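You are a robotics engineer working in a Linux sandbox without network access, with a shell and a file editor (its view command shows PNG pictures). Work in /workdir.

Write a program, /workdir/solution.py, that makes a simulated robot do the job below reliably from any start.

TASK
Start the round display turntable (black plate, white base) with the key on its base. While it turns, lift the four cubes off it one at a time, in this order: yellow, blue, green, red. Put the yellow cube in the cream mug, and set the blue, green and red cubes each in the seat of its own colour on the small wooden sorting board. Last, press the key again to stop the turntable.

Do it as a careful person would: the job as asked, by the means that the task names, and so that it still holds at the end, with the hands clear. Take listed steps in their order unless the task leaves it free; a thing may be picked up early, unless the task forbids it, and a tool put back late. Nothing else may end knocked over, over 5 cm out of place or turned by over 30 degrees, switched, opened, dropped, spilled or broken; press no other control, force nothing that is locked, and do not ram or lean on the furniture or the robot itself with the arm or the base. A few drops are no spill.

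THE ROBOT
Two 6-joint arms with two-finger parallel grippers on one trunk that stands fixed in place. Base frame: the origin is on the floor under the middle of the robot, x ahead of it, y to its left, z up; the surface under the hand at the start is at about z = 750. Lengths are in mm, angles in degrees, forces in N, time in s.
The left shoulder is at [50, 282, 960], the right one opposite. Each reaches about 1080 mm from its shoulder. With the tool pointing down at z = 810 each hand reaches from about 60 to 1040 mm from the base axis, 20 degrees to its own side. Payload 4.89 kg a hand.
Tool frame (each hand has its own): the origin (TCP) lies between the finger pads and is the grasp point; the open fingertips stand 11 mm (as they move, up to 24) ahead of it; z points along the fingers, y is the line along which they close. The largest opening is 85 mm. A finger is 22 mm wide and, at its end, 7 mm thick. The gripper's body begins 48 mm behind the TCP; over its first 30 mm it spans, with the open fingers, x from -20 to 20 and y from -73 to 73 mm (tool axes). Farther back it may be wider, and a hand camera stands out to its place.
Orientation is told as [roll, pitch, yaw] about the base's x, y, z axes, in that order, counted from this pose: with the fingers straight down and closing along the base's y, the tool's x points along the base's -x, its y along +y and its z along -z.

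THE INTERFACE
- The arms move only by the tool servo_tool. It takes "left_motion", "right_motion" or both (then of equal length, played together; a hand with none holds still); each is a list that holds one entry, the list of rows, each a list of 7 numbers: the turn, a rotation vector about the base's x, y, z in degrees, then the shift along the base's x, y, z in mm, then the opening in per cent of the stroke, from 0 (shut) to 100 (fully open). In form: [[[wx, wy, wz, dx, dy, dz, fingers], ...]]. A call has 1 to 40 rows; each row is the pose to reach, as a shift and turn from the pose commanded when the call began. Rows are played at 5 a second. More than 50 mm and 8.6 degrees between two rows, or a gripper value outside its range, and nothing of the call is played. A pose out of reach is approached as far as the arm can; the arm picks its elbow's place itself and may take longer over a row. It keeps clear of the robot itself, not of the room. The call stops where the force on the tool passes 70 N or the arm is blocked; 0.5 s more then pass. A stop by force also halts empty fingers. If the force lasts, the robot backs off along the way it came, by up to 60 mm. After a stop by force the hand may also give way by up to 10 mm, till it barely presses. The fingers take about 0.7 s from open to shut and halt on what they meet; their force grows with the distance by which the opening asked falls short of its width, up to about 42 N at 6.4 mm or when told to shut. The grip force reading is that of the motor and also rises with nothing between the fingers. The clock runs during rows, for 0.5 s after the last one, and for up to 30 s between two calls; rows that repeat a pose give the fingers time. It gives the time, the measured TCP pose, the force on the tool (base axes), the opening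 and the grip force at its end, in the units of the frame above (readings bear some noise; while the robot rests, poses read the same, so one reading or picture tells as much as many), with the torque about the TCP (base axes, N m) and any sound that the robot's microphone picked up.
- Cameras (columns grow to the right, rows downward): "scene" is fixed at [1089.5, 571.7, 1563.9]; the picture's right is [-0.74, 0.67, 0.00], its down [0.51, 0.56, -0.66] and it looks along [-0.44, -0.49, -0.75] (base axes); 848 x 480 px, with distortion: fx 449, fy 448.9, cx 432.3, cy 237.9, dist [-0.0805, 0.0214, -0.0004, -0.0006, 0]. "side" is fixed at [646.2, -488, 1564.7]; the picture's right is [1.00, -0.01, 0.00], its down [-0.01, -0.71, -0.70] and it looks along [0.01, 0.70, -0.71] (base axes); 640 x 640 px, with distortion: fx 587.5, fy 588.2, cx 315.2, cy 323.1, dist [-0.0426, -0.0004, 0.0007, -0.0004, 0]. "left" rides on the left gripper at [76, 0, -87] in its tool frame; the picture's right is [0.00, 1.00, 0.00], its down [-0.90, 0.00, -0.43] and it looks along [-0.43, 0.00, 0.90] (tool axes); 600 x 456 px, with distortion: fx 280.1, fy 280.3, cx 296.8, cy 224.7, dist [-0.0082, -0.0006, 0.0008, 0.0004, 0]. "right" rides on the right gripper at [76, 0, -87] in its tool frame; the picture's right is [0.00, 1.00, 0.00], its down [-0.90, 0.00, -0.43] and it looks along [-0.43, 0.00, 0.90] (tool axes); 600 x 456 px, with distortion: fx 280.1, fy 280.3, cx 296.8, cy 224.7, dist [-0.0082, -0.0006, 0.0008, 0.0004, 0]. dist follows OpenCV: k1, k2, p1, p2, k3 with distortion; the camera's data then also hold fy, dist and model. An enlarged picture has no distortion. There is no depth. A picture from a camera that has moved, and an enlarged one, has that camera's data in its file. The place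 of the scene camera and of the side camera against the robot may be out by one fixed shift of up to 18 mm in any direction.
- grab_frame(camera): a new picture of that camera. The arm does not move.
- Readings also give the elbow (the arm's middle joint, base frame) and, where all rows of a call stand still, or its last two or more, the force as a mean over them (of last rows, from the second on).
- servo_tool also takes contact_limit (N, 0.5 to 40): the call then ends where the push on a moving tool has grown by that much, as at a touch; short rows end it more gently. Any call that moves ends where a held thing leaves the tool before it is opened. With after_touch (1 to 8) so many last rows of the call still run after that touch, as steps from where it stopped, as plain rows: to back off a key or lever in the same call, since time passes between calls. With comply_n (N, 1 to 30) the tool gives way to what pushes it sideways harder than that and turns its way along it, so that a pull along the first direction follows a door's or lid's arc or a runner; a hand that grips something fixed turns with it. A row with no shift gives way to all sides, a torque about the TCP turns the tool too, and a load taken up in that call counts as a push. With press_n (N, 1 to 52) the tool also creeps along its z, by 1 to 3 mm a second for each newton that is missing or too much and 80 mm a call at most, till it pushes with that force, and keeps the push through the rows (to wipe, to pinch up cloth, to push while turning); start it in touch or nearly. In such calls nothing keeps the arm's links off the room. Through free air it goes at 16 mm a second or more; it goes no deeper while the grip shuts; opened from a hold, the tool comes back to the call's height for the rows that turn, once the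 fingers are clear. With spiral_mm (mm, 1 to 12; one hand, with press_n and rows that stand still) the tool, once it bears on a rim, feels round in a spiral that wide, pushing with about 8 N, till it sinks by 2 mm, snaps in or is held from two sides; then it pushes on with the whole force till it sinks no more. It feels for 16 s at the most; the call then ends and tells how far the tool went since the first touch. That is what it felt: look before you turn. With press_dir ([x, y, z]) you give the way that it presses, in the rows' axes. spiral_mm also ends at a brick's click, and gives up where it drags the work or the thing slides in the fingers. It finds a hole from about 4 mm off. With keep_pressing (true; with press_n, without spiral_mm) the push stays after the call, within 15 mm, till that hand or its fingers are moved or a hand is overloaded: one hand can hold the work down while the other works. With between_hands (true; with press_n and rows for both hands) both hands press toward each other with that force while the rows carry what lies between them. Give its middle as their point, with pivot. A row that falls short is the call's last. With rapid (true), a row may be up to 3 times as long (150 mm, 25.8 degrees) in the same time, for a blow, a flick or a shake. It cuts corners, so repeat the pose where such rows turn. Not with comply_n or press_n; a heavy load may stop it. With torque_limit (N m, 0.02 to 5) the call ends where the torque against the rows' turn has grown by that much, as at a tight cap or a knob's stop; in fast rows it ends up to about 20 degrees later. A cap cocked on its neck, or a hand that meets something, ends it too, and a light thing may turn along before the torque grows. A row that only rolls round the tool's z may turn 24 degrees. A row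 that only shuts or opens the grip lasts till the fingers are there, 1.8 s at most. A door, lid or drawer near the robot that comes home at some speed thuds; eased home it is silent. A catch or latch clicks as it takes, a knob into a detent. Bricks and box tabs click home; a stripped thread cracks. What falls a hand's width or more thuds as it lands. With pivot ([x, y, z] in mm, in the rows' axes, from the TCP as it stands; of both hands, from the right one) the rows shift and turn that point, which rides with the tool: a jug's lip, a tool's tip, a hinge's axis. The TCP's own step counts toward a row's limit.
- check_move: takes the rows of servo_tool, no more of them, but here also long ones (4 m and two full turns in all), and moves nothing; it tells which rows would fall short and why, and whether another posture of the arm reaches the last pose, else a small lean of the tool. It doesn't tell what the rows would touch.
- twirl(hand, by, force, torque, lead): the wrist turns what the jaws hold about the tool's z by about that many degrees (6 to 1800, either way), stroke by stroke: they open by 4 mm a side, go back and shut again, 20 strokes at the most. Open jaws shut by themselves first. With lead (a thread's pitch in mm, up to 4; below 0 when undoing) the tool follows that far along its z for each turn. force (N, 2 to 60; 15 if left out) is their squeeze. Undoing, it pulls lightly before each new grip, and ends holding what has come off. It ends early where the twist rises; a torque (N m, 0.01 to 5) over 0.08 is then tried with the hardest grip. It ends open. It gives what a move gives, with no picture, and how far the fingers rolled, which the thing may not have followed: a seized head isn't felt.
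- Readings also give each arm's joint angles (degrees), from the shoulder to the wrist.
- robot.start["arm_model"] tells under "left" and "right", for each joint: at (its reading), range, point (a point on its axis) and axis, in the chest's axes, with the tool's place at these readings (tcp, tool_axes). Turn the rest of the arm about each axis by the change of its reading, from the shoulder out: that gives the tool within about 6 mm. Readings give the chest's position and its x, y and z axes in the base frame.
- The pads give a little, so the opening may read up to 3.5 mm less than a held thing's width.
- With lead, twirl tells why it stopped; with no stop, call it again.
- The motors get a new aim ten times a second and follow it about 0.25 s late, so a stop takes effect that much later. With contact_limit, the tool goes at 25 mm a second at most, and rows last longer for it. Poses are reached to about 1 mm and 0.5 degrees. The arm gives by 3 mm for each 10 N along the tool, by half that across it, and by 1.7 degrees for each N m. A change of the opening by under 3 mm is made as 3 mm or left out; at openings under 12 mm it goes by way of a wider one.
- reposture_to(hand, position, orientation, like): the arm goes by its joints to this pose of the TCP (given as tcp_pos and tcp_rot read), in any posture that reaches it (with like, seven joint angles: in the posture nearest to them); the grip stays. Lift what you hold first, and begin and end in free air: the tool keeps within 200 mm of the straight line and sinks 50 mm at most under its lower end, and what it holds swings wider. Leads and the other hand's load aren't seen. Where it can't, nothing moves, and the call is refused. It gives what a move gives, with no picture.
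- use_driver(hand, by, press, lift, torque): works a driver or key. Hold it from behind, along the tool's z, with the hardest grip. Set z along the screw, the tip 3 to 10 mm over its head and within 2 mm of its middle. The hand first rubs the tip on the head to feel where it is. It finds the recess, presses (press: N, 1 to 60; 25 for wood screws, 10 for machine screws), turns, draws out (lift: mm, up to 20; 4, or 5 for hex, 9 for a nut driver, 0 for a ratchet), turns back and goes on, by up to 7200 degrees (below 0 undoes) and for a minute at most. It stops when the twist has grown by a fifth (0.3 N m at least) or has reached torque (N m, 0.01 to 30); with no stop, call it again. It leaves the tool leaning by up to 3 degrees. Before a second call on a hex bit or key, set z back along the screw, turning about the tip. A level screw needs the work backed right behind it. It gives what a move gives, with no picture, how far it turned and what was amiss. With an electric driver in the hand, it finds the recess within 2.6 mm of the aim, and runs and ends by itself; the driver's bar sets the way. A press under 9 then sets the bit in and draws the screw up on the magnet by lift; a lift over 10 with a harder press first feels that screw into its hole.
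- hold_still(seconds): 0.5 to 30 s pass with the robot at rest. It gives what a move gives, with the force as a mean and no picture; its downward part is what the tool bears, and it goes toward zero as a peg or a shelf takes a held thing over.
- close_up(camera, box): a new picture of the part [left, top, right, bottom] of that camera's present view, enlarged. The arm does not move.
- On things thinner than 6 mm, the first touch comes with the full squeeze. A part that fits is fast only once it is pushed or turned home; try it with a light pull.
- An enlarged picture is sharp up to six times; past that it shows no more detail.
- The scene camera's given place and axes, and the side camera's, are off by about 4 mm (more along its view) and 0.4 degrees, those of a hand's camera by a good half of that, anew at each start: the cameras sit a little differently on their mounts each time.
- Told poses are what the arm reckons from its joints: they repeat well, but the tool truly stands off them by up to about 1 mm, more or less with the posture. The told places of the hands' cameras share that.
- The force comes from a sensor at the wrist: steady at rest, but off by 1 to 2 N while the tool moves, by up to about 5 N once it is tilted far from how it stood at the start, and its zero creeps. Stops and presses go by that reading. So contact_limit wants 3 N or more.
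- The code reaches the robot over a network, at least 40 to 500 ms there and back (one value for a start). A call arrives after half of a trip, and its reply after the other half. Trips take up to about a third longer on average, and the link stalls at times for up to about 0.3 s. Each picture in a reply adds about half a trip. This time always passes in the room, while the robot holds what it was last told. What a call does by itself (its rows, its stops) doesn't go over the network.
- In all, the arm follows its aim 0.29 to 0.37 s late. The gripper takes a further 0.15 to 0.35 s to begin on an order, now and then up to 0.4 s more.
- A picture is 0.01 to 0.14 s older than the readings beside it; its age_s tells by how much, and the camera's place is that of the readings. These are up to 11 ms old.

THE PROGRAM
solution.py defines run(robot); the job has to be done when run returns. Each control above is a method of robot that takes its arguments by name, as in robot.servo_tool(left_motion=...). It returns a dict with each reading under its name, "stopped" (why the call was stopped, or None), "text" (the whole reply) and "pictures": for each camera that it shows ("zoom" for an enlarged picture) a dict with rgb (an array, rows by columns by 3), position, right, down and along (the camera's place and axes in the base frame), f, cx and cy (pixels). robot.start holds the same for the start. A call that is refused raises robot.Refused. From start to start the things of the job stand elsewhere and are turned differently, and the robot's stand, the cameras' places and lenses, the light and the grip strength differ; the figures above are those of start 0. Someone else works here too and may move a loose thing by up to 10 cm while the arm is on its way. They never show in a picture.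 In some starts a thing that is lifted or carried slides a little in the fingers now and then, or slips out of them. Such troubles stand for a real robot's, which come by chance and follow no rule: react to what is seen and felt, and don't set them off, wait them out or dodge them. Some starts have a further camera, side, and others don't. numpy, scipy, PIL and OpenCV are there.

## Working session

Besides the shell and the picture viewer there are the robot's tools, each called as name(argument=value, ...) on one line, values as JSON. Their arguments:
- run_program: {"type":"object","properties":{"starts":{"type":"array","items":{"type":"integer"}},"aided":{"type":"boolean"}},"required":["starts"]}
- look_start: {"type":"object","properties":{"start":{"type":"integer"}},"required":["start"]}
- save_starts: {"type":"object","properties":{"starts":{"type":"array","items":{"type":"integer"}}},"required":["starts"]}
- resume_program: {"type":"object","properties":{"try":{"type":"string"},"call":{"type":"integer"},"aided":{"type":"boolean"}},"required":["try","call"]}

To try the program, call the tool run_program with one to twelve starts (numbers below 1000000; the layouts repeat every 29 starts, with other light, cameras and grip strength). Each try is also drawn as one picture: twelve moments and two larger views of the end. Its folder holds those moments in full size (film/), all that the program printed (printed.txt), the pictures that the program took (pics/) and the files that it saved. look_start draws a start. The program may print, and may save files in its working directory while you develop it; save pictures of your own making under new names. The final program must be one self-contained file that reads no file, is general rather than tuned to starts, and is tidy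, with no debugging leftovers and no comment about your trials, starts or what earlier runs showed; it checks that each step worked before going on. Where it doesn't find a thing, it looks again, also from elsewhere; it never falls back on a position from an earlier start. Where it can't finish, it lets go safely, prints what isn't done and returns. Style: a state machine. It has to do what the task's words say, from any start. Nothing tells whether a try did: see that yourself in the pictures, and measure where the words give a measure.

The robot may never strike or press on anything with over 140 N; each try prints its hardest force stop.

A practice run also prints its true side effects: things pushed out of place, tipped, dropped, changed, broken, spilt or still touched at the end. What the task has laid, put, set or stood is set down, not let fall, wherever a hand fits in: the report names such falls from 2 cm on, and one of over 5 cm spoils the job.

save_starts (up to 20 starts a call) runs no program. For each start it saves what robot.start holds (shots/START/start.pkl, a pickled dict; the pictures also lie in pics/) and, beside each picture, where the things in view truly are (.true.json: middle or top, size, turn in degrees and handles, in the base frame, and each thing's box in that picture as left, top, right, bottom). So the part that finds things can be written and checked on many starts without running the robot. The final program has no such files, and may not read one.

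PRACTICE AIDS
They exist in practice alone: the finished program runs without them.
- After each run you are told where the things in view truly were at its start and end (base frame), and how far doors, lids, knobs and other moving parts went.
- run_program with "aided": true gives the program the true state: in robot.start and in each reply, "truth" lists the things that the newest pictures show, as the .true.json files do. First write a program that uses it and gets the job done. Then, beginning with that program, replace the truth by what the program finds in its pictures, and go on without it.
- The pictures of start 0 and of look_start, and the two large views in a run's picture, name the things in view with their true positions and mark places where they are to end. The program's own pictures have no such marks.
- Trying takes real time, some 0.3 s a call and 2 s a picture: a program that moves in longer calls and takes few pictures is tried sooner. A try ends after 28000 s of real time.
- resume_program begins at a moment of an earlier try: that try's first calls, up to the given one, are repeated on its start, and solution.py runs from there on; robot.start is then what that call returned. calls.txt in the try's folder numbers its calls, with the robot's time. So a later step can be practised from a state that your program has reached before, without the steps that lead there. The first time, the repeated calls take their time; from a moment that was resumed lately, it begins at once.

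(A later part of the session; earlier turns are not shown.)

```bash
HAND_PARTS = np.array([[0.0, 32, -2], [0, -32, -2], [0, 60, 50], [0, -60, 50], [-85, 0, 80], [50, 0, 100]])
HAND_RADIUS = 85.0
OPEN, GRASP_OPENING, SEAT_OPENING, MUG_OPENING, SHUT = 100, 65, 50, 42, 0
HELD_GAP = (24.0, 34.0)
LEAST_ELBOW, MOST_TILT = 12.0, 70.0
ROW_TIME, MOST_ROWS, ARM_LAG = 0.2, 40, 0.33

# How the job is done.
GRASP_DEPTH = 16.5  # of the fingertips below a cube's top
DIVE_TIME, LIFT_TIME, FOLLOW_TIME = 0.6, 1.2, 1.6  # counted from the order to shut
CLEARANCE = 15.0
CUBE_LOOK, NEAR_LOOK, FAR_LOOK = 170.0, 195.0, 340.0
PARKING, PARKING_HEIGHT, SEARCH_HEIGHT = np.array([270.0, 140.0]), 1150.0, 1000.0
SWEEP_RADIUS, SWEEP_HEIGHT = 550.0, 1100.0
WORK_RADIUS, STRAY_CUBE = 480.0, 230.0
MOST_VISITS = 12

Sighting = namedtuple''')
open('1_head.py','w').write(h)
E
cd ..
cat > tail_log.py <<'E'


# ---- development harness (not in the final program)
import pickle as _pickle, traceback as _tb
_FAULT = None
class _Spy:
    def __init__(s, robot):
        s._r = robot; s.start = robot.start; s.Refused = robot.Refused; s.log = []; s.job = None; s.out = open('trace.txt', 'w')
        s.note('start', robot.start)
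    def note(s, name, o):
        tag = '/'.join(f.name for f in _tb.extract_stack() if f.name in ('survey','search','start','stop','pick','take','place','check','give_up','watch_plate','find_key_below','press_key','put_in_mug','put_in_seat','park','leads','feel'))
        if s.job and s.job.to_do: tag += ':' + s.job.to_do[0]
        s.log.append(dict(tag=tag if name != 'start' else 'start', reply={k: v for k, v in o.items() if k not in ('pictures', 'text')}, pics={c: {k: v for k, v in p.items() if k != 'rgb'} for c, p in o.get('pictures', {}).items()}))
        h = s.job.hand.side if s.job and s.job.hand else 'left'
        extra = [l for l in o.get('text', '').split('\n') if l.startswith(('heard', 'a touch'))]
        if 'time' in o: print(len(s.log) - 1, name, tag, o['time'], h, o[h + '_tcp_pos'], o[h + '_tcp_rot'], 'F', o[h + '_contact_force'], 'gap', o[h + '_finger_gap'], (o['stopped'] or '')[:110], extra, file=s.out, flush=True)
        else: print(len(s.log) - 1, name, tag, file=s.out, flush=True)
        if s.job:
            now = {k: (np.round(v.position, 1).tolist(), round(float(v.yaw), 1), round(float(v.score), 2)) for k, v in s.job.places.items()}
            now['held'] = s.job.held and (np.round(s.job.held.centre, 1).tolist(), round(float(s.job.held.pitch), 1)); now['speed'] = round(float(s.job.speed), 2)
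            for k, v in now.items():
                if getattr(s, 'was', {}).get(k) != v: print('        >', k, v, file=s.out)
            s.was = now
    def __getattr__(s, name):
        def call(**k):
            if _FAULT: _FAULT(s, name, k)
            o = getattr(s._r, name)(**k); s.note(name, o); return o
        return call
def run(robot):
    spy = _Spy(robot); spy.job = Job(spy)
    try: spy.job.run()
    finally: _pickle.dump(spy.log, open('log.pkl', 'wb'))
E
cat > build.sh <<'E'
cd /workdir/dev; cat parts/[0-9]_*.py > sol.py
case "$1" in
 final) cp sol.py ../solution.py;;
 log) cat sol.py tail_log.py $2 > ../solution.py;;
esac
E
sh build.sh log; python t_fixed.py; python - <<'E'
import sys; sys.path.insert(0,'/workdir/dev')
from sol import *; from truth import load; import time
s,_=load(4); a=Arm(s,'right'); t0=time.time()
for p in ([795,-88,892],[1021,-18,845],[573,-269,756],[387,-100,756]):
    p=np.array(p,float); print(a.least_tilt(a.azimuth(p),lambda _:[p+40*UP,p+130*UP]),time.time()-t0)
E
```

```text
plate {'scene': [], 'right': 19, 'side': [], 'left': 19} nowhere but side []
mug {'scene': [], 'side': [], 'left': 17, 'right': 4} nowhere but side []
blue {'scene': [6, 15, 18, 22], 'right': 26, 'left': 17, 'side': []} nowhere but side []
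green {'scene': [6], 'right': 24, 'left': 24, 'side': []} nowhere but side []
red {'scene': [6, 12], 'right': 28, 'left': 29, 'side': [28]} nowhere but side []
0 seat_blue empty ---- | empty 1.00 | empty 1.00
0 seated_blue FULL  ---- | empty 1.00 | empty 1.00
0 seated_red FULL  ---- | FULL  ---- | FULL  ----
1 seat_blue empty 0.93 | empty 1.00 | empty 1.00
1 seated_blue FULL  ---- | empty 1.00 | empty 1.00
1 seated_red FULL  ---- | FULL  ---- | FULL  ----
14 seat_blue empty ---- | empty 0.75 | empty 1.00
14 seated_blue FULL  ---- | empty 0.93 | empty 0.97
14 seated_red FULL  ---- | FULL  ---- | FULL  ----
18 seat_blue empty 0.90 | empty 1.00 | empty 1.00
18 seated_blue FULL  ---- | empty 1.00 | empty 1.00
18 seated_red FULL  ---- | FULL  ---- | FULL  ----
22 seat_blue empty 1.00 | empty ---- | empty ----
22 seated_blue FULL  ---- | empty 1.00 | empty 1.00
22 seated_red FULL  ---- | FULL  ---- | FULL  ----
4 seat_blue empty 1.00 | empty ---- | empty ----
4 seated_blue FULL  ---- | empty 0.88 | empty 1.00
4 seated_red FULL  ---- | FULL  ---- | FULL  ----
6 seat_blue empty 1.00 | empty ---- | empty ----
6 seated_blue FULL  ---- | empty 1.00 | empty 1.00
6 seated_red FULL  ---- | FULL  ---- | FULL  ----
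52 [-0.38 -0.34  0.03  0.96] [0.28 0.26 0.25 0.08] [1.18 0.9  1.   1.  ]
0.0 0.0030095577239990234
42.0 0.1149909496307373
0.0 0.1177527904510498
0.0 0.12085747718811035
```

```bash
cd /workdir/dev; cat build.sh; wc -l parts/*; cat parts/1_head.py
```

```text
cd /workdir/dev; cat parts/[0-9]_*.py > sol.py
case "$1" in
 final) cp sol.py ../solution.py;;
 log) cat sol.py tail_log.py $2 > ../solution.py;;
esac
  101 parts/1_head.py
  426 parts/2_vision.py
  156 parts/3_robot.py
  563 parts/4_job.py
 1246 total
"""Start the turntable, sort the four cubes off it while it turns, and stop it again.

Lengths are in mm, angles in degrees and times in s, in the base frame unless said otherwise.
The fixed cameras only suggest where to look; every approach rests on a new hand picture.
"""

import itertools
from collections import Counter, namedtuple
from enum import Enum, auto

import cv2
import numpy as np
from scipy.optimize import least_squares
from scipy.spatial.transform import Rotation

# The things of the job.
ORDER = ("yellow", "blue", "green", "red")
SEATED = ORDER[1:]
HUES = {"yellow": (45, 19), "blue": (221, 22), "green": (150, 27), "red": (349, 17)}
TABLE = 750.0
WORK_AREA = ((200.0, -700.0), (1300.0, 950.0))
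CUBE, CUBE_BEVEL = 30.0, 1.2
PLATE_TOP, PLATE_RADIUS, MARK_RADIUS = TABLE + 37, 75.0, 64.0
KEY_TOP, KEY_RADIUS, KEY_FROM_AXIS = TABLE + 24, 10.0, 96.0
MUG_RIM, MUG_FLOOR, MUG_RADIUS = TABLE + 95, TABLE + 7, 35.5
BOARD_TOP, SEAT_FLOOR, SEAT_WIDTH = TABLE + 16, TABLE + 6, 34.0

# The hands.
UP = np.array([0.0, 0.0, 1.0])
FINGERS_DOWN = np.diag([-1.0, 1.0, -1.0])
CAMERA_PLACE = np.array([76.0, 0.0, -87.0])
CAMERA_AXES = Rotation.from_rotvec([0, -25.51, 0], degrees=True).as_matrix() @ np.array(
    [[0.0, -1.0, 0.0], [1.0, 0.0, 0.0], [0.0, 0.0, 1.0]])
FINGERTIP = 22.5  # ahead of the TCP, when shut on a cube
HAND_CORNERS = np.array([[11.0, 0, 24], [-11, 0, 24], [100, 0, -70]])  # fingertips and camera, tool frame
HAND_PARTS = np.array([[0.0, 32, -2], [0, -32, -2], [0, 60, 50], [0, -60, 50], [-85, 0, 80], [50, 0, 100]])
HAND_RADIUS = 85.0
OPEN, GRASP_OPENING, SEAT_OPENING, MUG_OPENING, SHUT = 100, 65, 50, 42, 0
HELD_GAP = (24.0, 34.0)
LEAST_ELBOW, MOST_TILT = 12.0, 70.0
ROW_TIME, MOST_ROWS, ARM_LAG = 0.2, 40, 0.33

# How the job is done.
GRASP_DEPTH = 16.5  # of the fingertips below a cube's top
DIVE_TIME, LIFT_TIME, FOLLOW_TIME = 0.6, 1.2, 1.6  # counted from the order to shut
CLEARANCE = 15.0
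CUBE_LOOK, NEAR_LOOK, FAR_LOOK = 170.0, 195.0, 340.0
PARKING, PARKING_HEIGHT, SEARCH_HEIGHT = np.array([270.0, 140.0]), 1150.0, 1000.0
SWEEP_RADIUS, SWEEP_HEIGHT = 550.0, 1100.0
WORK_RADIUS, STRAY_CUBE = 480.0, 230.0
MOST_VISITS = 12

Sighting = namedtuple("Sighting", "position yaw score")


class Trouble(Exception):
    """A step did not work; the message says what was seen or felt."""


# ---------------------------------------------------------------------------- geometry

def unit(vectors):
    return vectors / np.maximum(np.linalg.norm(vectors, axis=-1, keepdims=True), 1e-9)


def wrap(angle, period=360.0):
    return (angle + period / 2) % period - period / 2


def heading(yaw):
    """Level unit vector(s) pointing toward yaw."""
    angle = np.radians(yaw)
    return np.stack([np.cos(angle), np.sin(angle), np.zeros_like(angle)], axis=-1)


def bearing(vector):
    return np.degrees(np.arctan2(vector[1], vector[0]))


def apart(a, b):
    """Level distance between two points."""
    return np.hypot(a[0] - b[0], a[1] - b[1])


def at_height(point, z):
    return np.array([point[0], point[1], z])


def turn(vector):
    return Rotation.from_rotvec(vector, degrees=True).as_matrix()


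def turn_between(start, end):
    return Rotation.from_matrix(end @ start.T).as_rotvec(degrees=True)


def pointing(yaw, tilt=0.0):
    """Tool axes with the fingers leaning by tilt toward yaw and closing along a level line."""
    return turn(yaw * UP) @ turn([0, -tilt, 0]) @ FINGERS_DOWN
```

```bash
cd /workdir/dev; cat parts/2_vision.py
```

```text
# ---------------------------------------------------------------------------- pictures

class View:
    """A picture together with the place and axes of its camera."""

    def __init__(self, picture, eye=None, axes=None):
        self.picture = picture
        if eye is None:
            eye = picture["position"]
            told = np.column_stack([picture["right"], picture["down"], picture["along"]])
            axes = Rotation.from_matrix(told).as_matrix()
        self.eye, self.axes = np.array(eye, float), axes
        self.focal = picture["f"]
        self.matrix = np.array([[self.focal, 0, picture["cx"]],
                                [0, picture.get("fy", self.focal), picture["cy"]], [0, 0, 1]])
        self.distortion = np.array(picture.get("dist", np.zeros(5)), float)
        self.rgb = cv2.GaussianBlur(np.asarray(picture["rgb"], np.float32), (3, 3), 0.6)
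        self.grey = cv2.cvtColor(self.rgb, cv2.COLOR_RGB2GRAY)
        self.hsv = cv2.cvtColor(self.rgb, cv2.COLOR_RGB2HSV)

    def project(self, points):
        """Pixels of points; NaN for those far outside the field of view."""
        local = (points - self.eye) @ self.axes
        ahead = local[..., 2] > 0.5 * np.hypot(local[..., 0], local[..., 1])
        depth = np.where(ahead, local[..., 2], np.nan)
        x, y = local[..., 0] / depth, local[..., 1] / depth
        k1, k2, p1, p2, k3 = self.distortion
        r2 = x * x + y * y
        gain = 1 + r2 * (k1 + r2 * (k2 + r2 * k3))
        bent = np.stack([x * gain + 2 * p1 * x * y + p2 * (r2 + 2 * x * x),
                         y * gain + 2 * p2 * x * y + p1 * (r2 + 2 * y * y)], axis=-1)
        return bent * np.diag(self.matrix)[:2] + self.matrix[:2, 2]

    def rays(self, pixels):
        pixels = np.asarray(pixels, float).reshape(-1, 1, 2)
        flat = cv2.undistortPoints(pixels, self.matrix, self.distortion)[:, 0]
        return unit(np.column_stack([flat, np.ones(len(flat))])) @ self.axes.T

    def below(self, rays, z):
        """Where rays from the camera come down to the height z."""
        return self.eye + rays * (z - self.eye[2]) / np.minimum(rays[..., 2:], -1e-3)

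    def pixel_size(self, points):
        return np.maximum((points - self.eye) @ self.axes[:, 2], 1.0) / self.focal

    def sample(self, image, points):
        return sample(image, self.project(points))

    def mask(self, colour, saturation):
        hue, spread = HUES[colour]
        return ((np.abs(wrap(self.hsv[..., 0] - hue)) < spread) & (self.hsv[..., 1] > saturation)
                & (self.hsv[..., 2] > 25)).astype(np.uint8)

    def blobs(self, colour):
        """Outlines of the patches of one colour, at several degrees of saturation."""
        for saturation in (0.72, 0.6) if colour == "yellow" else (0.6, 0.42):
            mask = cv2.medianBlur(self.mask(colour, saturation), 3)
            for outline in cv2.findContours(mask, cv2.RETR_EXTERNAL, cv2.CHAIN_APPROX_NONE)[0]:
                if cv2.contourArea(outline) > 25:
                    yield outline[:, 0]


def sample(image, pixels):
    """Image values at a grid of pixels; NaN outside the picture."""
    return cv2.remap(image, np.nan_to_num(pixels, nan=-9).astype(np.float32), None, cv2.INTER_LINEAR,
                     borderMode=cv2.BORDER_CONSTANT, borderValue=(np.nan,) * 4)


def strongest_edges(image, pixels, across, reach):
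    """Offset and strength of the steepest step within reach of each pixel, along across.

    In a one-channel image only a rise counts; in a colour image any change does.
    """
    steps = np.arange(-reach - 1.25, reach + 1.26, 0.25)
    profile = sample(image, pixels[:, None] + steps[:, None] * across[:, None])
    slope = profile[:, 8:] - profile[:, :-8]
    slope = np.nan_to_num(np.linalg.norm(slope, axis=2) if slope.ndim == 3 else slope)
    slope = cv2.GaussianBlur(slope, (7, 1), 1.5, borderType=cv2.BORDER_REPLICATE)
    before, here, after = slope[:, :-2], slope[:, 1:-1], slope[:, 2:]
    peaks = np.where((here >= before) & (here >= after), here, 0)
    best = np.arange(len(pixels)), peaks.argmax(axis=1)
    bend = np.minimum(before[best] - 2 * here[best] + after[best], -1e-6)
    fraction = np.clip(0.5 * (before[best] - after[best]) / bend, -1, 1)
    return steps[5:-5][best[1]] + 0.25 * fraction, peaks[best]


def solve(misfit, guess, expected, slack, scale):
    """Least squares that discounts misfits beyond scale and leans toward the expected values.

    slack is how far each parameter is likely to lie from its expected value.
    """
    def residuals(parameters):
        errors = misfit(parameters)
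        tamed = np.sign(errors) * scale * np.sqrt(np.log1p((errors / scale) ** 2))
        return np.r_[tamed, 0.3 * (parameters - expected) / np.asarray(slack)]

    return least_squares(residuals, guess, max_nfev=20, xtol=1e-5, ftol=1e-4)


def fit_edges(view, image, model, start, slack, reaches, contrast=6.0):
    """Adjust a model's parameters until its edges lie on those of the image.

    model(parameters) gives points on the edges, the edges' directions and the directions in
    which the image rises across them (zero where an edge is hidden). Returns the parameters
    and the share of the points that then lie on an edge.
    """
    start = parameters = np.array(start, float)
    for reach in reaches:
        points, along, rising = model(parameters)
        shown = rising.any(axis=1)
        pixels = view.project(points)
        across = unit(view.project(points + along) - pixels)[:, ::-1] * [1, -1]
        across *= np.sign(np.sum(across * (view.project(points + rising) - pixels), axis=1))[:, None]
        offsets, strengths = strongest_edges(image, pixels, across, reach)
        used = shown & (strengths > contrast)
        if used.sum() < 2 * len(start):
            return parameters, 0.0
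        rays = view.rays((pixels + offsets[:, None] * across)[used])
        size = view.pixel_size(points[used])

        def misfit(trial):
            points, along, _ = model(trial)
            normals = unit(np.cross(rays, along[used]))
            return np.sum(normals * (points[used] - view.eye), axis=1) / size

        parameters = solve(misfit, parameters, start, slack, reach / 6).x
    return parameters, np.sum(np.abs(misfit(parameters)) < 0.8) / shown.sum()


def segments(lines):
    """Edge model from (start, end, rising direction, number of points) of straight edges."""
    counts = [line[3] for line in lines]
    starts, ends, rising = (np.repeat([line[i] for line in lines], counts, axis=0).astype(float)
                            for i in range(3))
    shares = np.concatenate([np.linspace(0, 1, count) for count in counts])
    return starts + shares[:, None] * (ends - starts), unit(ends - starts), rising


def best_first(sightings, least):
    return sorted((s for s in sightings if s.score >= least), key=lambda s: -s.score)


# ---------------------------------------------------------------------------- round things

def find_circles(view, z, radius, area, step):
    """Level circles of this radius at the height z that are darker than what borders them."""
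    (near, right), (far, left) = area
    grid = np.stack(np.meshgrid(np.arange(near, far, step), np.arange(right, left, step), z), -1)[:, :, 0]
    flat = np.log(view.sample(view.grey, grid) + 10)
    slopes = [np.nan_to_num(cv2.Sobel(flat, cv2.CV_32F, *order) / 8) for order in ((1, 0), (0, 1))]
    steepness = np.sqrt(slopes[0] ** 2 + slopes[1] ** 2 + 0.025 ** 2)
    span = np.arange(-int(radius / step) - 3, int(radius / step) + 4)
    offsets = np.meshgrid(span, span)
    distance = np.maximum(np.hypot(*offsets), 1)
    ring = np.exp(-((distance - radius / step) / 0.9) ** 2)
    votes = sum(cv2.filter2D(slope / steepness, -1, ring * offset / distance / ring.sum(),
                             borderType=cv2.BORDER_CONSTANT) for slope, offset in zip(slopes, offsets))
    outward = heading(np.arange(0.0, 360.0, 6.0))

    def circle(parameters):
        return at_height(parameters, z) + parameters[2] * outward, np.cross(UP, outward), outward

    for _ in range(4):
        _, vote, _, (column, row) = cv2.minMaxLoc(votes)
        if vote < 0.4:
            return
        cv2.circle(votes, (column, row), int(radius / step), 0, -1)
        start = grid[row, column]
        reach = max(1.5, 1.5 * step / view.pixel_size(start))
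        fitted, share = fit_edges(view, view.grey, circle, [*start[:2], radius], [10, 10, 0.1], (reach, 1.5))
        yield Sighting(at_height(fitted, z), 0.0, (vote + share) / 2)


def ring_colour(view, centre, radius):
    """Median hue, saturation and brightness along a level circle."""
    rgb = view.sample(view.rgb, centre + radius * heading(np.arange(0.0, 360.0, 10.0))[None])[0]
    rgb = rgb[~np.isnan(rgb[:, 0])]
    middle = np.median(rgb, axis=0) if len(rgb) else np.zeros(3)
    return cv2.cvtColor(np.float32([[middle]]), cv2.COLOR_RGB2HSV)[0, 0]


def find_turntable(view):
    """The middle of the black plate."""
    def is_plate(sighting):
        _, saturation, inside = ring_colour(view, sighting.position, 0.75 * PLATE_RADIUS)
        return saturation < 0.3 and inside < 0.7 * ring_colour(view, sighting.position, PLATE_RADIUS + 7)[2]

    return best_first(filter(is_plate, find_circles(view, PLATE_TOP, PLATE_RADIUS, WORK_AREA, 3.0)), 0.6)


def find_key(view, plate):
    """The key, on its tab beside the plate; its yaw points away from the plate's axis."""
    area = (plate[:2] - 120, plate[:2] + 120)
    keys = [key._replace(position=at_height(key.position, KEY_TOP), yaw=bearing(key.position - plate))
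            for key in find_circles(view, KEY_TOP - 1, KEY_RADIUS, area, 0.8)
            if abs(apart(key.position, plate) - KEY_FROM_AXIS) < 6]
    return best_first(keys, 0.6)


def find_mug(view):
    """The middle of the mug's mouth: a cream rim round a darker cream inside."""
    def is_mug(sighting):
        hue, saturation, inside = ring_colour(view, sighting.position, 0.75 * MUG_RADIUS)
        rim = ring_colour(view, sighting.position, MUG_RADIUS + 2)[2]
        return 10 < hue < 110 and 0.05 < saturation < 0.62 and 1.12 * inside < rim < 4 * inside

    return best_first(filter(is_mug, find_circles(view, MUG_RIM, MUG_RADIUS, WORK_AREA, 1.5)), 0.62)


def shows_in_mug(view, mug, colour):
    """Whether that colour is seen low inside the mug, through its mouth."""
    rows, columns = np.nonzero(cv2.medianBlur(view.mask(colour, 0.62), 3))
    if not len(rows):
        return False
    rays = view.rays(np.column_stack([columns, rows]))
    inside = np.ones(len(rays), bool)
    for z in (MUG_RIM, MUG_FLOOR + CUBE + 10):
        inside &= np.linalg.norm((view.below(rays, z) - mug)[:, :2], axis=1) < MUG_RADIUS
    return inside.sum() * view.pixel_size(mug) ** 2 > 30


def mark_angle(view, plate):
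    """Bearing of the plate's white mark from its axis, or None if it is hidden."""
    angles = np.arange(0.0, 360.0)
    radii = MARK_RADIUS + np.array([-3.0, 0.0, 3.0])
    rings = view.sample(view.rgb.min(axis=2), at_height(plate, PLATE_TOP) + radii[:, None, None] * heading(angles))
    beside = np.maximum(np.roll(rings, 6, axis=1), np.roll(rings, -6, axis=1))
    ridge = np.nan_to_num(rings - 1.25 * beside).min(axis=0)
    peak = ridge.argmax()
    if ridge[peak] < 15:
        return None
    near = np.arange(peak - 4, peak + 5)
    return float(np.average(near, weights=np.maximum(ridge[near % 360], 0)))


# ---------------------------------------------------------------------------- cubes and seats

CORE = CUBE / 2 - CUBE_BEVEL
OUTLINE_LOSS = 0.18  # a rounded edge fades out this far inside the true outline
EDGE_AXES = np.repeat(np.eye(3), 4, axis=0)
EDGE_SIDES = np.array([np.roll([0, a, b], axis) for axis in range(3) for a in (-1, 1) for b in (-1, 1)])
RESTING_HEIGHTS = CUBE / 2 + np.r_[TABLE, SEAT_FLOOR, BOARD_TOP, PLATE_TOP + CUBE * np.arange(4)]


def cube_edges(eye, centre, axes):
    """Edge model of a cube with rounded edges, as seen from eye."""
    eye = (eye - centre) @ axes
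    faces = (EDGE_SIDES * eye > CUBE / 2).sum(axis=1)[:, None]
    grazing = unit(np.cross(CORE * EDGE_SIDES - eye, EDGE_AXES))
    grazing *= np.where(np.sum(grazing * EDGE_SIDES, axis=1) < 0, -1, 1)[:, None]
    middles = CORE * EDGE_SIDES + (CUBE_BEVEL - OUTLINE_LOSS) * np.where(faces == 1, grazing, unit(EDGE_SIDES))
    points = middles[:, None] + np.linspace(-11, 11, 8)[:, None] * EDGE_AXES[:, None]
    along, rising = (np.repeat(v, 8, axis=0) @ axes.T for v in (EDGE_AXES, grazing * (faces > 0)))
    return centre + points.reshape(-1, 3) @ axes.T, along, rising


def passes_by(eye, rays, centre, axes, height=CUBE):
    """How far each ray passes outside a cube, or a slice of one; below zero where it meets it."""
    eye, rays = (eye - centre) @ axes, rays @ axes
    half = np.array([CORE, CORE, max(height / 2 - CUBE_BEVEL, 0)])
    first, second = [1, 2, 0], [2, 0, 1]
    reach = half[first] * np.abs(rays[:, second]) + half[second] * np.abs(rays[:, first])
    gaps = (np.abs(np.cross(eye, rays)) - reach) / np.sqrt(1.000001 - rays ** 2)
    return gaps.max(axis=1) - CUBE_BEVEL


def convex_rays(view, outline):
    """Rays spread evenly round the convex hull of an outline."""
    hull = cv2.convexHull(outline)[:, 0].astype(float)
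    hull = np.vstack([hull, hull[:1]])
    run = np.r_[0, np.cumsum(np.linalg.norm(np.diff(hull, axis=0), axis=1))]
    stops = np.linspace(0, run[-1], 48, endpoint=False)
    return view.rays(np.column_stack([np.interp(stops, run, hull[:, i]) for i in (0, 1)]))


def fit_upright_cube(view, start, slack):
    """Centre and yaw of an upright cube near start, and the share of its edges that show."""
    return fit_edges(view, view.rgb, lambda p: cube_edges(view.eye, p[:3], turn(p[3] * UP)),
                     start, np.full(4, slack), (3, 1.5))


def cube_from_outline(view, rays, guess, height):
    """The upright cube of which an outline shows the top slice of the given height."""
    rise = (CUBE - height) / 2 * UP

    def stray(p):
        return passes_by(view.eye, rays, p[:3] + rise, turn(p[3] * UP), height)

    starts = [np.r_[guess - rise, yaw] for yaw in (0, 30, 60)]
    rough = min((solve(stray, start, start, 30, 1.5) for start in starts), key=lambda fit: fit.cost)
    fitted, share = fit_upright_cube(view, rough.x, 3.0)
    on_outline = np.abs(stray(fitted)) < 0.7 + 1.3 * view.pixel_size(fitted[:3])
    return Sighting(fitted[:3], fitted[3], (share + on_outline.mean()) / 2)


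def find_cubes(view, colour):
    """Upright cubes of one colour that rest on something: the centre and the yaw of each.

    A cube's sides may mirror what it stands on, so that only its top shows the colour.
    An empty seat looks much like such a top and is left out.
    """
    seats = find_seats(view, colour) if colour in SEATED else []
    found = []
    for outline in view.blobs(colour):
        rays = convex_rays(view, outline)
        ray = unit(rays.mean(axis=0))
        distance = 0.6 * CUBE / np.linalg.norm(rays - ray, axis=1).mean()
        guess = view.eye + distance * ray
        if not TABLE - 0.2 * distance < guess[2] < RESTING_HEIGHTS.max() + 0.3 * distance:
            continue
        if any(apart(view.below(ray, BOARD_TOP), seat.position) < 10 for seat in seats):
            continue
        for height in (CUBE, 0.0):
            cube = cube_from_outline(view, rays, guess, height)
            misses = np.abs(RESTING_HEIGHTS - cube.position[2])
            if misses.min() < 12 + (distance / 100) ** 2:
                centre = view.below(cube.position - view.eye, RESTING_HEIGHTS[misses.argmin()])
                found.append(cube._replace(position=centre))
    return best_first(found, 0.62)


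def find_held_cube(view, colour, centre, pitch):
    """The cube between the fingers, near where it was, in a view placed in the tool frame.

    The sighting holds its centre and, as yaw, its turn about the line of the grip. Glare may
    hide the colour of its top, so only the leading part of its outline is trusted.
    """
    def pose(p):
        return p[:3], turn([0, p[3], 0])

    def fitted_from(start, handicap):
        fitted, share = fit_edges(view, view.rgb, lambda p: cube_edges(view.eye, *pose(p)),
                                  start, [2, 0.3, 2, 0.7], (6, 3, 1.5))
        return Sighting(fitted[:3], fitted[3], share - handicap)

    found = [fitted_from([centre[0], 0, centre[2], pitch], 0.03)]
    pixel = tuple(view.project(centre))
    for outline in view.blobs(colour):
        if cv2.contourArea(outline) < 700 or cv2.pointPolygonTest(outline, pixel, True) < -35:
            continue
        rays = view.rays(outline[outline[:, 1] < outline[:, 1].min() + 15])
        for swing in (0, -12, 12, -24, 24):
            start = np.array([centre[0], 0, centre[2], pitch + swing])
            rough = solve(lambda p: passes_by(view.eye, rays, *pose(p)) + 0.5, start, start,
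                          [0.5, 0.1, 1, 0.1], 1.5)
            found.append(fitted_from(rough.x, 0.1 if swing else 0.0))
    return best_first(found, 0.55)


def sits_in_seat(view, colour, seat):
    """Whether a cube of that colour stands level on the floor of the seat."""
    expected = np.r_[seat.position + CUBE / 2 * UP, seat.yaw]
    fitted, share = fit_upright_cube(view, expected, 1.5)
    across = np.linspace(-12, 12, 9)
    top = np.stack(np.meshgrid(across, across, CUBE / 2), -1)[:, :, 0] @ turn(fitted[3] * UP).T + fitted[:3]
    coloured = np.nan_to_num(view.sample(np.float32(view.mask(colour, 0.2)), top)).mean()
    return share > 0.5 and coloured > 0.8 and apart(fitted, expected) < 3.5 and fitted[2] < expected[2] + 5


def seat_edges(parameters):
    """Edge model of a seat's opening, from its x, y and yaw."""
    lines = []
    for outward in heading(parameters[2] + np.arange(0.0, 360.0, 90.0)):
        middle = at_height(parameters, BOARD_TOP) + outward * SEAT_WIDTH / 2
        half = 13 * np.array([-outward[1], outward[0], 0])
        lines.append((middle - half, middle + half, outward, 10))
    return segments(lines)


def shows_far_wall(view, colour, seat):
    """Whether a dark wall lies beyond the coloured floor, as it does in an empty seat."""
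    sides = heading(seat.yaw + np.arange(0.0, 360.0, 90.0))
    far = (sides @ (seat.position - view.eye)).argmax()
    middle = at_height(seat.position, (SEAT_FLOOR + BOARD_TOP) / 2)
    floor = middle + np.linspace(-8, 8, 5)[:, None] * sides[far - 1]
    channel = view.rgb[..., ("red", "green", "blue").index(colour)].copy()
    on_floor, on_wall = view.sample(channel, np.array([floor, floor + sides[far] * SEAT_WIDTH / 2])).mean(axis=1)
    return on_wall < 0.72 * on_floor


def find_seats(view, colour):
    """Empty seats of one colour, set in wood: the middle of the floor and the yaw of each."""
    woodiness = view.rgb[..., :2].min(axis=2)
    found = []
    for outline in view.blobs(colour):
        patch = view.below(convex_rays(view, outline), (SEAT_FLOOR + BOARD_TOP) / 2)
        middle, sides, yaw = cv2.minAreaRect(np.float32(patch[:, :2]))
        if not 12 < min(sides) <= max(sides) < SEAT_WIDTH + 10:
            continue
        fitted, share = fit_edges(view, woodiness, seat_edges, [*middle, yaw], 10, (5, 1.5))
        seat = Sighting(at_height(fitted, SEAT_FLOOR), fitted[2], share)
        hue, saturation, _ = ring_colour(view, at_height(fitted, BOARD_TOP), 0.77 * SEAT_WIDTH)
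        if 10 < hue < 55 and 0.1 < saturation < 0.7 and shows_far_wall(view, colour, seat):
            found.append(seat)
    return best_first(found, 0.7)


# ---------------------------------------------------------------------------- the hand's camera

def pad_edges(gap):
    """Edge model of the two open finger pads, in the tool frame."""
    y = gap / 2
    lines = [((-10.64, y, -15), (-10.64, y, 4), (0, -1, 0), 14),
             ((-5, y, 11.21), (5, y, 11.21), (0, -1, 0), 10),
             ((11, y + 1.5, 7.94), (11, y + 5, 7.94), (0, 0, 1), 10),
             ((11, y + 6.55, 2), (11, y + 6.55, 5), (0, 1, 0), 4)]
    mirror = np.array([1, -1, 1])
    return segments(lines + [(mirror * a, mirror * b, mirror * rising, n) for a, b, rising, n in lines])


def find_camera_mount(picture, gap):
    """Place and axes of a hand's camera in the tool frame, from how it sees the open fingers.

    Also returns the share of the fingers' edges that bear this out.
    """
    view = View(picture, CAMERA_PLACE, CAMERA_AXES)
    points, along, rising = pad_edges(gap)

    def model(p):
        twist = turn(p[3:])
        return (points - CAMERA_PLACE - p[:3]) @ twist + CAMERA_PLACE, along @ twist, rising @ twist

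    fitted, share = fit_edges(view, view.grey, model, np.zeros(6), [2.5] * 3 + [0.22] * 3, (14, 5, 2), 12.0)
    return CAMERA_PLACE + fitted[:3], turn(fitted[3:]) @ CAMERA_AXES, share
```

```bash
cd /workdir/dev; cat parts/3_robot.py; cat tail_log.py
```

```text
# ---------------------------------------------------------------------------- arms and hands

class Arm:
    """The joints of one arm, to tell which poses it reaches."""

    def __init__(self, start, side):
        model = start["arm_model"][side]
        chest, origin = np.array(start["chest axes"]).T, np.array(start["chest position"])
        real = np.linalg.norm(model["axis"], axis=1) > 0.5
        self.home = np.array(model["at"])[real]
        self.limits = np.array(model["range"])[real].T
        self.points = np.array(model["point"])[real] @ chest.T + origin
        self.directions = unit(np.array(model["axis"])[real] @ chest.T)
        self.tcp = chest @ model["tcp"] + origin
        self.axes = Rotation.from_matrix(chest @ np.array(model["tool_axes"]).T).as_matrix()
        self.base = self.points[0]

    def forward(self, angles):
        """Tool position and axes at these joint angles, and how each joint moves the tool."""
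        rotation, shift, points, directions = np.eye(3), np.zeros(3), [], []
        turns = turn(self.directions * (angles - self.home)[:, None])
        for point, direction, step in zip(self.points, self.directions, turns):
            points.append(rotation @ point + shift)
            directions.append(rotation @ direction)
            shift, rotation = points[-1] - rotation @ step @ point, rotation @ step
        tcp, directions = rotation @ self.tcp + shift, np.array(directions)
        rates = np.hstack([np.radians(np.cross(directions, tcp - points)), 3 * directions]).T
        return tcp, rotation @ self.axes, rates

    def reaches(self, position, axes):
        """Whether the pose is reached with the elbow still somewhat bent."""
        angles = self.home
        for _ in range(30):
            tcp, tool, rates = self.forward(angles)
            error = np.r_[position - tcp, 3 * turn_between(tool, axes)]
            if np.linalg.norm(error) < 0.5:
                return angles[2] > LEAST_ELBOW
            step = np.linalg.solve(rates.T @ rates + 0.01 * np.eye(len(angles)), rates.T @ error)
            angles = np.clip(angles + step * min(1, 20 / np.abs(step).max()), *self.limits)
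        return False

    def azimuth(self, point):
        return bearing(point - self.base)

    def least_tilt(self, yaw, places, least=0.0):
        """The least lean toward yaw with which all of places(axes) are reached, or None."""
        for tilt in np.arange(least, MOST_TILT, 3.0):
            axes = pointing(yaw, tilt)
            if all(self.reaches(position, axes) for position in places(axes)):
                return tilt
        return None


class Hand:
    """One arm with its gripper and its camera."""

    def __init__(self, robot, side):
        self.robot, self.side = robot, side
        self.arm = Arm(robot.start, side)
        self.opening = OPEN
        self.mount_fits = []
        self.trips = []
        self.read(robot.start)
        self.aim = self.position, self.axes

    def read(self, reply):
        self.time = reply["time"]
        self.gap = reply[self.side + "_finger_gap"]
        self.position = np.array(reply[self.side + "_tcp_pos"], float)
        self.axes = Rotation.from_euler("xyz", reply[self.side + "_tcp_rot"], degrees=True).as_matrix() @ FINGERS_DOWN

    def wait(self, seconds=0.5):
        self.read(self.robot.hold_still(seconds=float(seconds)))

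    def play(self, rows, **options):
        """Play rows of (position, axes, opening). Returns why they were stopped, or None."""
        for first in range(0, len(rows), MOST_ROWS):
            part = rows[first:first + MOST_ROWS]
            origin, frame = self.aim
            motion = [[*turn_between(frame, axes).tolist(), *(position - origin).tolist(), float(opening)]
                      for position, axes, opening in part]
            reply = self.robot.servo_tool(**{self.side + "_motion": [motion]}, **options)
            self.read(reply)
            position, axes, self.opening = part[-1]
            # Rows count from the commanded pose, which the readings follow only roughly.
            miss, twist = self.position - position, turn_between(axes, self.axes)
            astray = reply["stopped"] or np.linalg.norm(miss) > 3 or np.linalg.norm(twist) > 2
            trust = 1.0 if astray else 0.35
            self.aim = position + trust * miss, turn(trust * twist) @ axes
            if reply["stopped"]:
                return reply["stopped"]
        return None

    def rows_through(self, poses, step):
        """Rows from the commanded pose through the given (position, axes), step apart at most."""
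        rows = []
        for (start, frame), (end, axes) in zip([self.aim, *poses], poses):
            twist = turn_between(frame, axes)
            count = int(np.ceil(max(np.linalg.norm(end - start) / step, np.linalg.norm(twist) / 7.5)))
            rows += [(start + share * (end - start), turn(share * twist) @ frame, self.opening)
                     for share in np.linspace(0, 1, count + 1)[1:]]
        return rows or [(*self.aim, self.opening)]

    def move(self, *poses, step=35.0):
        """Go through free air and come to rest."""
        rows = self.rows_through(poses, step)
        stopped = self.play(rows + rows[-1:])
        if stopped:
            raise Trouble(stopped)

    def feel(self, position, force, step):
        """Go straight to position, or until something is touched. Returns whether it was."""
        return bool(self.play(self.rows_through([(position, self.aim[1])], step), contact_limit=force))

    def rise(self, height):
        self.move((self.aim[0] + height * UP, self.aim[1]), step=15.0)

    def set_opening(self, opening):
        if opening != self.opening:
            self.play([(*self.aim, opening)] * 4)

    def calibrate(self, picture):
        """Learn the camera's mount from pictures of the open fingers, until three agree well."""
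        if self.gap > 84 and sum(share > 0.95 for *_, share in self.mount_fits) < 3:
            self.mount_fits.append(find_camera_mount(picture, self.gap))

    def mount(self):
        best = max((share for *_, share in self.mount_fits), default=0.0)
        if best < 0.7:
            return CAMERA_PLACE, CAMERA_AXES
        places, axes, _ = zip(*(fit for fit in self.mount_fits if fit[2] > best - 0.04))
        return np.mean(places, axis=0), Rotation.from_matrix(axes).mean().as_matrix()

    def view_of(self, picture):
        self.calibrate(picture)
        place, axes = self.mount()
        return View(picture, self.position + self.axes @ place, self.axes @ axes)

    def look(self):
        return self.view_of(self.robot.grab_frame(camera=self.side)["pictures"][self.side])

    def timed_look(self):
        """A view and the time that it shows, told from the readings before and after it."""
        self.wait()
        before = self.time
        picture = self.robot.grab_frame(camera=self.side)["pictures"][self.side]
        self.wait()
        # Between the readings lie the wait of a second and two and a half trips over the network.
        self.trips.append(max(self.time - before - 1.0, 0.0) / 2.5)
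        return self.view_of(picture), before + self.trips[-1] - picture.get("age_s", 0.0)

    def next_motion_time(self):
        """When the arm will begin to follow a call that is made right after the last reply."""
        return self.time + np.median(self.trips) + ARM_LAG




# ---- development harness (not in the final program)
import pickle as _pickle, traceback as _tb
_FAULT = None
class _Spy:
    def __init__(s, robot):
        s._r = robot; s.start = robot.start; s.Refused = robot.Refused; s.log = []; s.job = None; s.out = open('trace.txt', 'w')
        s.note('start', robot.start)
    def note(s, name, o):
        tag = '/'.join(f.name for f in _tb.extract_stack() if f.name in ('survey','search','start','stop','pick','take','place','check','give_up','watch_plate','find_key_below','press_key','put_in_mug','put_in_seat','park','leads','feel'))
        if s.job and s.job.to_do: tag += ':' + s.job.to_do[0]
        s.log.append(dict(tag=tag if name != 'start' else 'start', reply={k: v for k, v in o.items() if k not in ('pictures', 'text')}, pics={c: {k: v for k, v in p.items() if k != 'rgb'} for c, p in o.get('pictures', {}).items()}))
        h = s.job.hand.side if s.job and s.job.hand else 'left'
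        extra = [l for l in o.get('text', '').split('\n') if l.startswith(('heard', 'a touch'))]
        if 'time' in o: print(len(s.log) - 1, name, tag, o['time'], h, o[h + '_tcp_pos'], o[h + '_tcp_rot'], 'F', o[h + '_contact_force'], 'gap', o[h + '_finger_gap'], (o['stopped'] or '')[:110], extra, file=s.out, flush=True)
        else: print(len(s.log) - 1, name, tag, file=s.out, flush=True)
        if s.job:
            now = {k: (np.round(v.position, 1).tolist(), round(float(v.yaw), 1), round(float(v.score), 2)) for k, v in s.job.places.items()}
            now['held'] = s.job.held and (np.round(s.job.held.centre, 1).tolist(), round(float(s.job.held.pitch), 1)); now['speed'] = round(float(s.job.speed), 2)
                if getattr(s, 'was', {}).get(k) != v: print('        >', k, v, file=s.out)
            s.was = now
    def __getattr__(s, name):
        def call(**k):
            if _FAULT: _FAULT(s, name, k)
            o = getattr(s._r, name)(**k); s.note(name, o); return o
        return call
def run(robot):
    spy = _Spy(robot); spy.job = Job(spy)
    try: spy.job.run()
    finally: _pickle.dump(spy.log, open('log.pkl', 'wb'))
```

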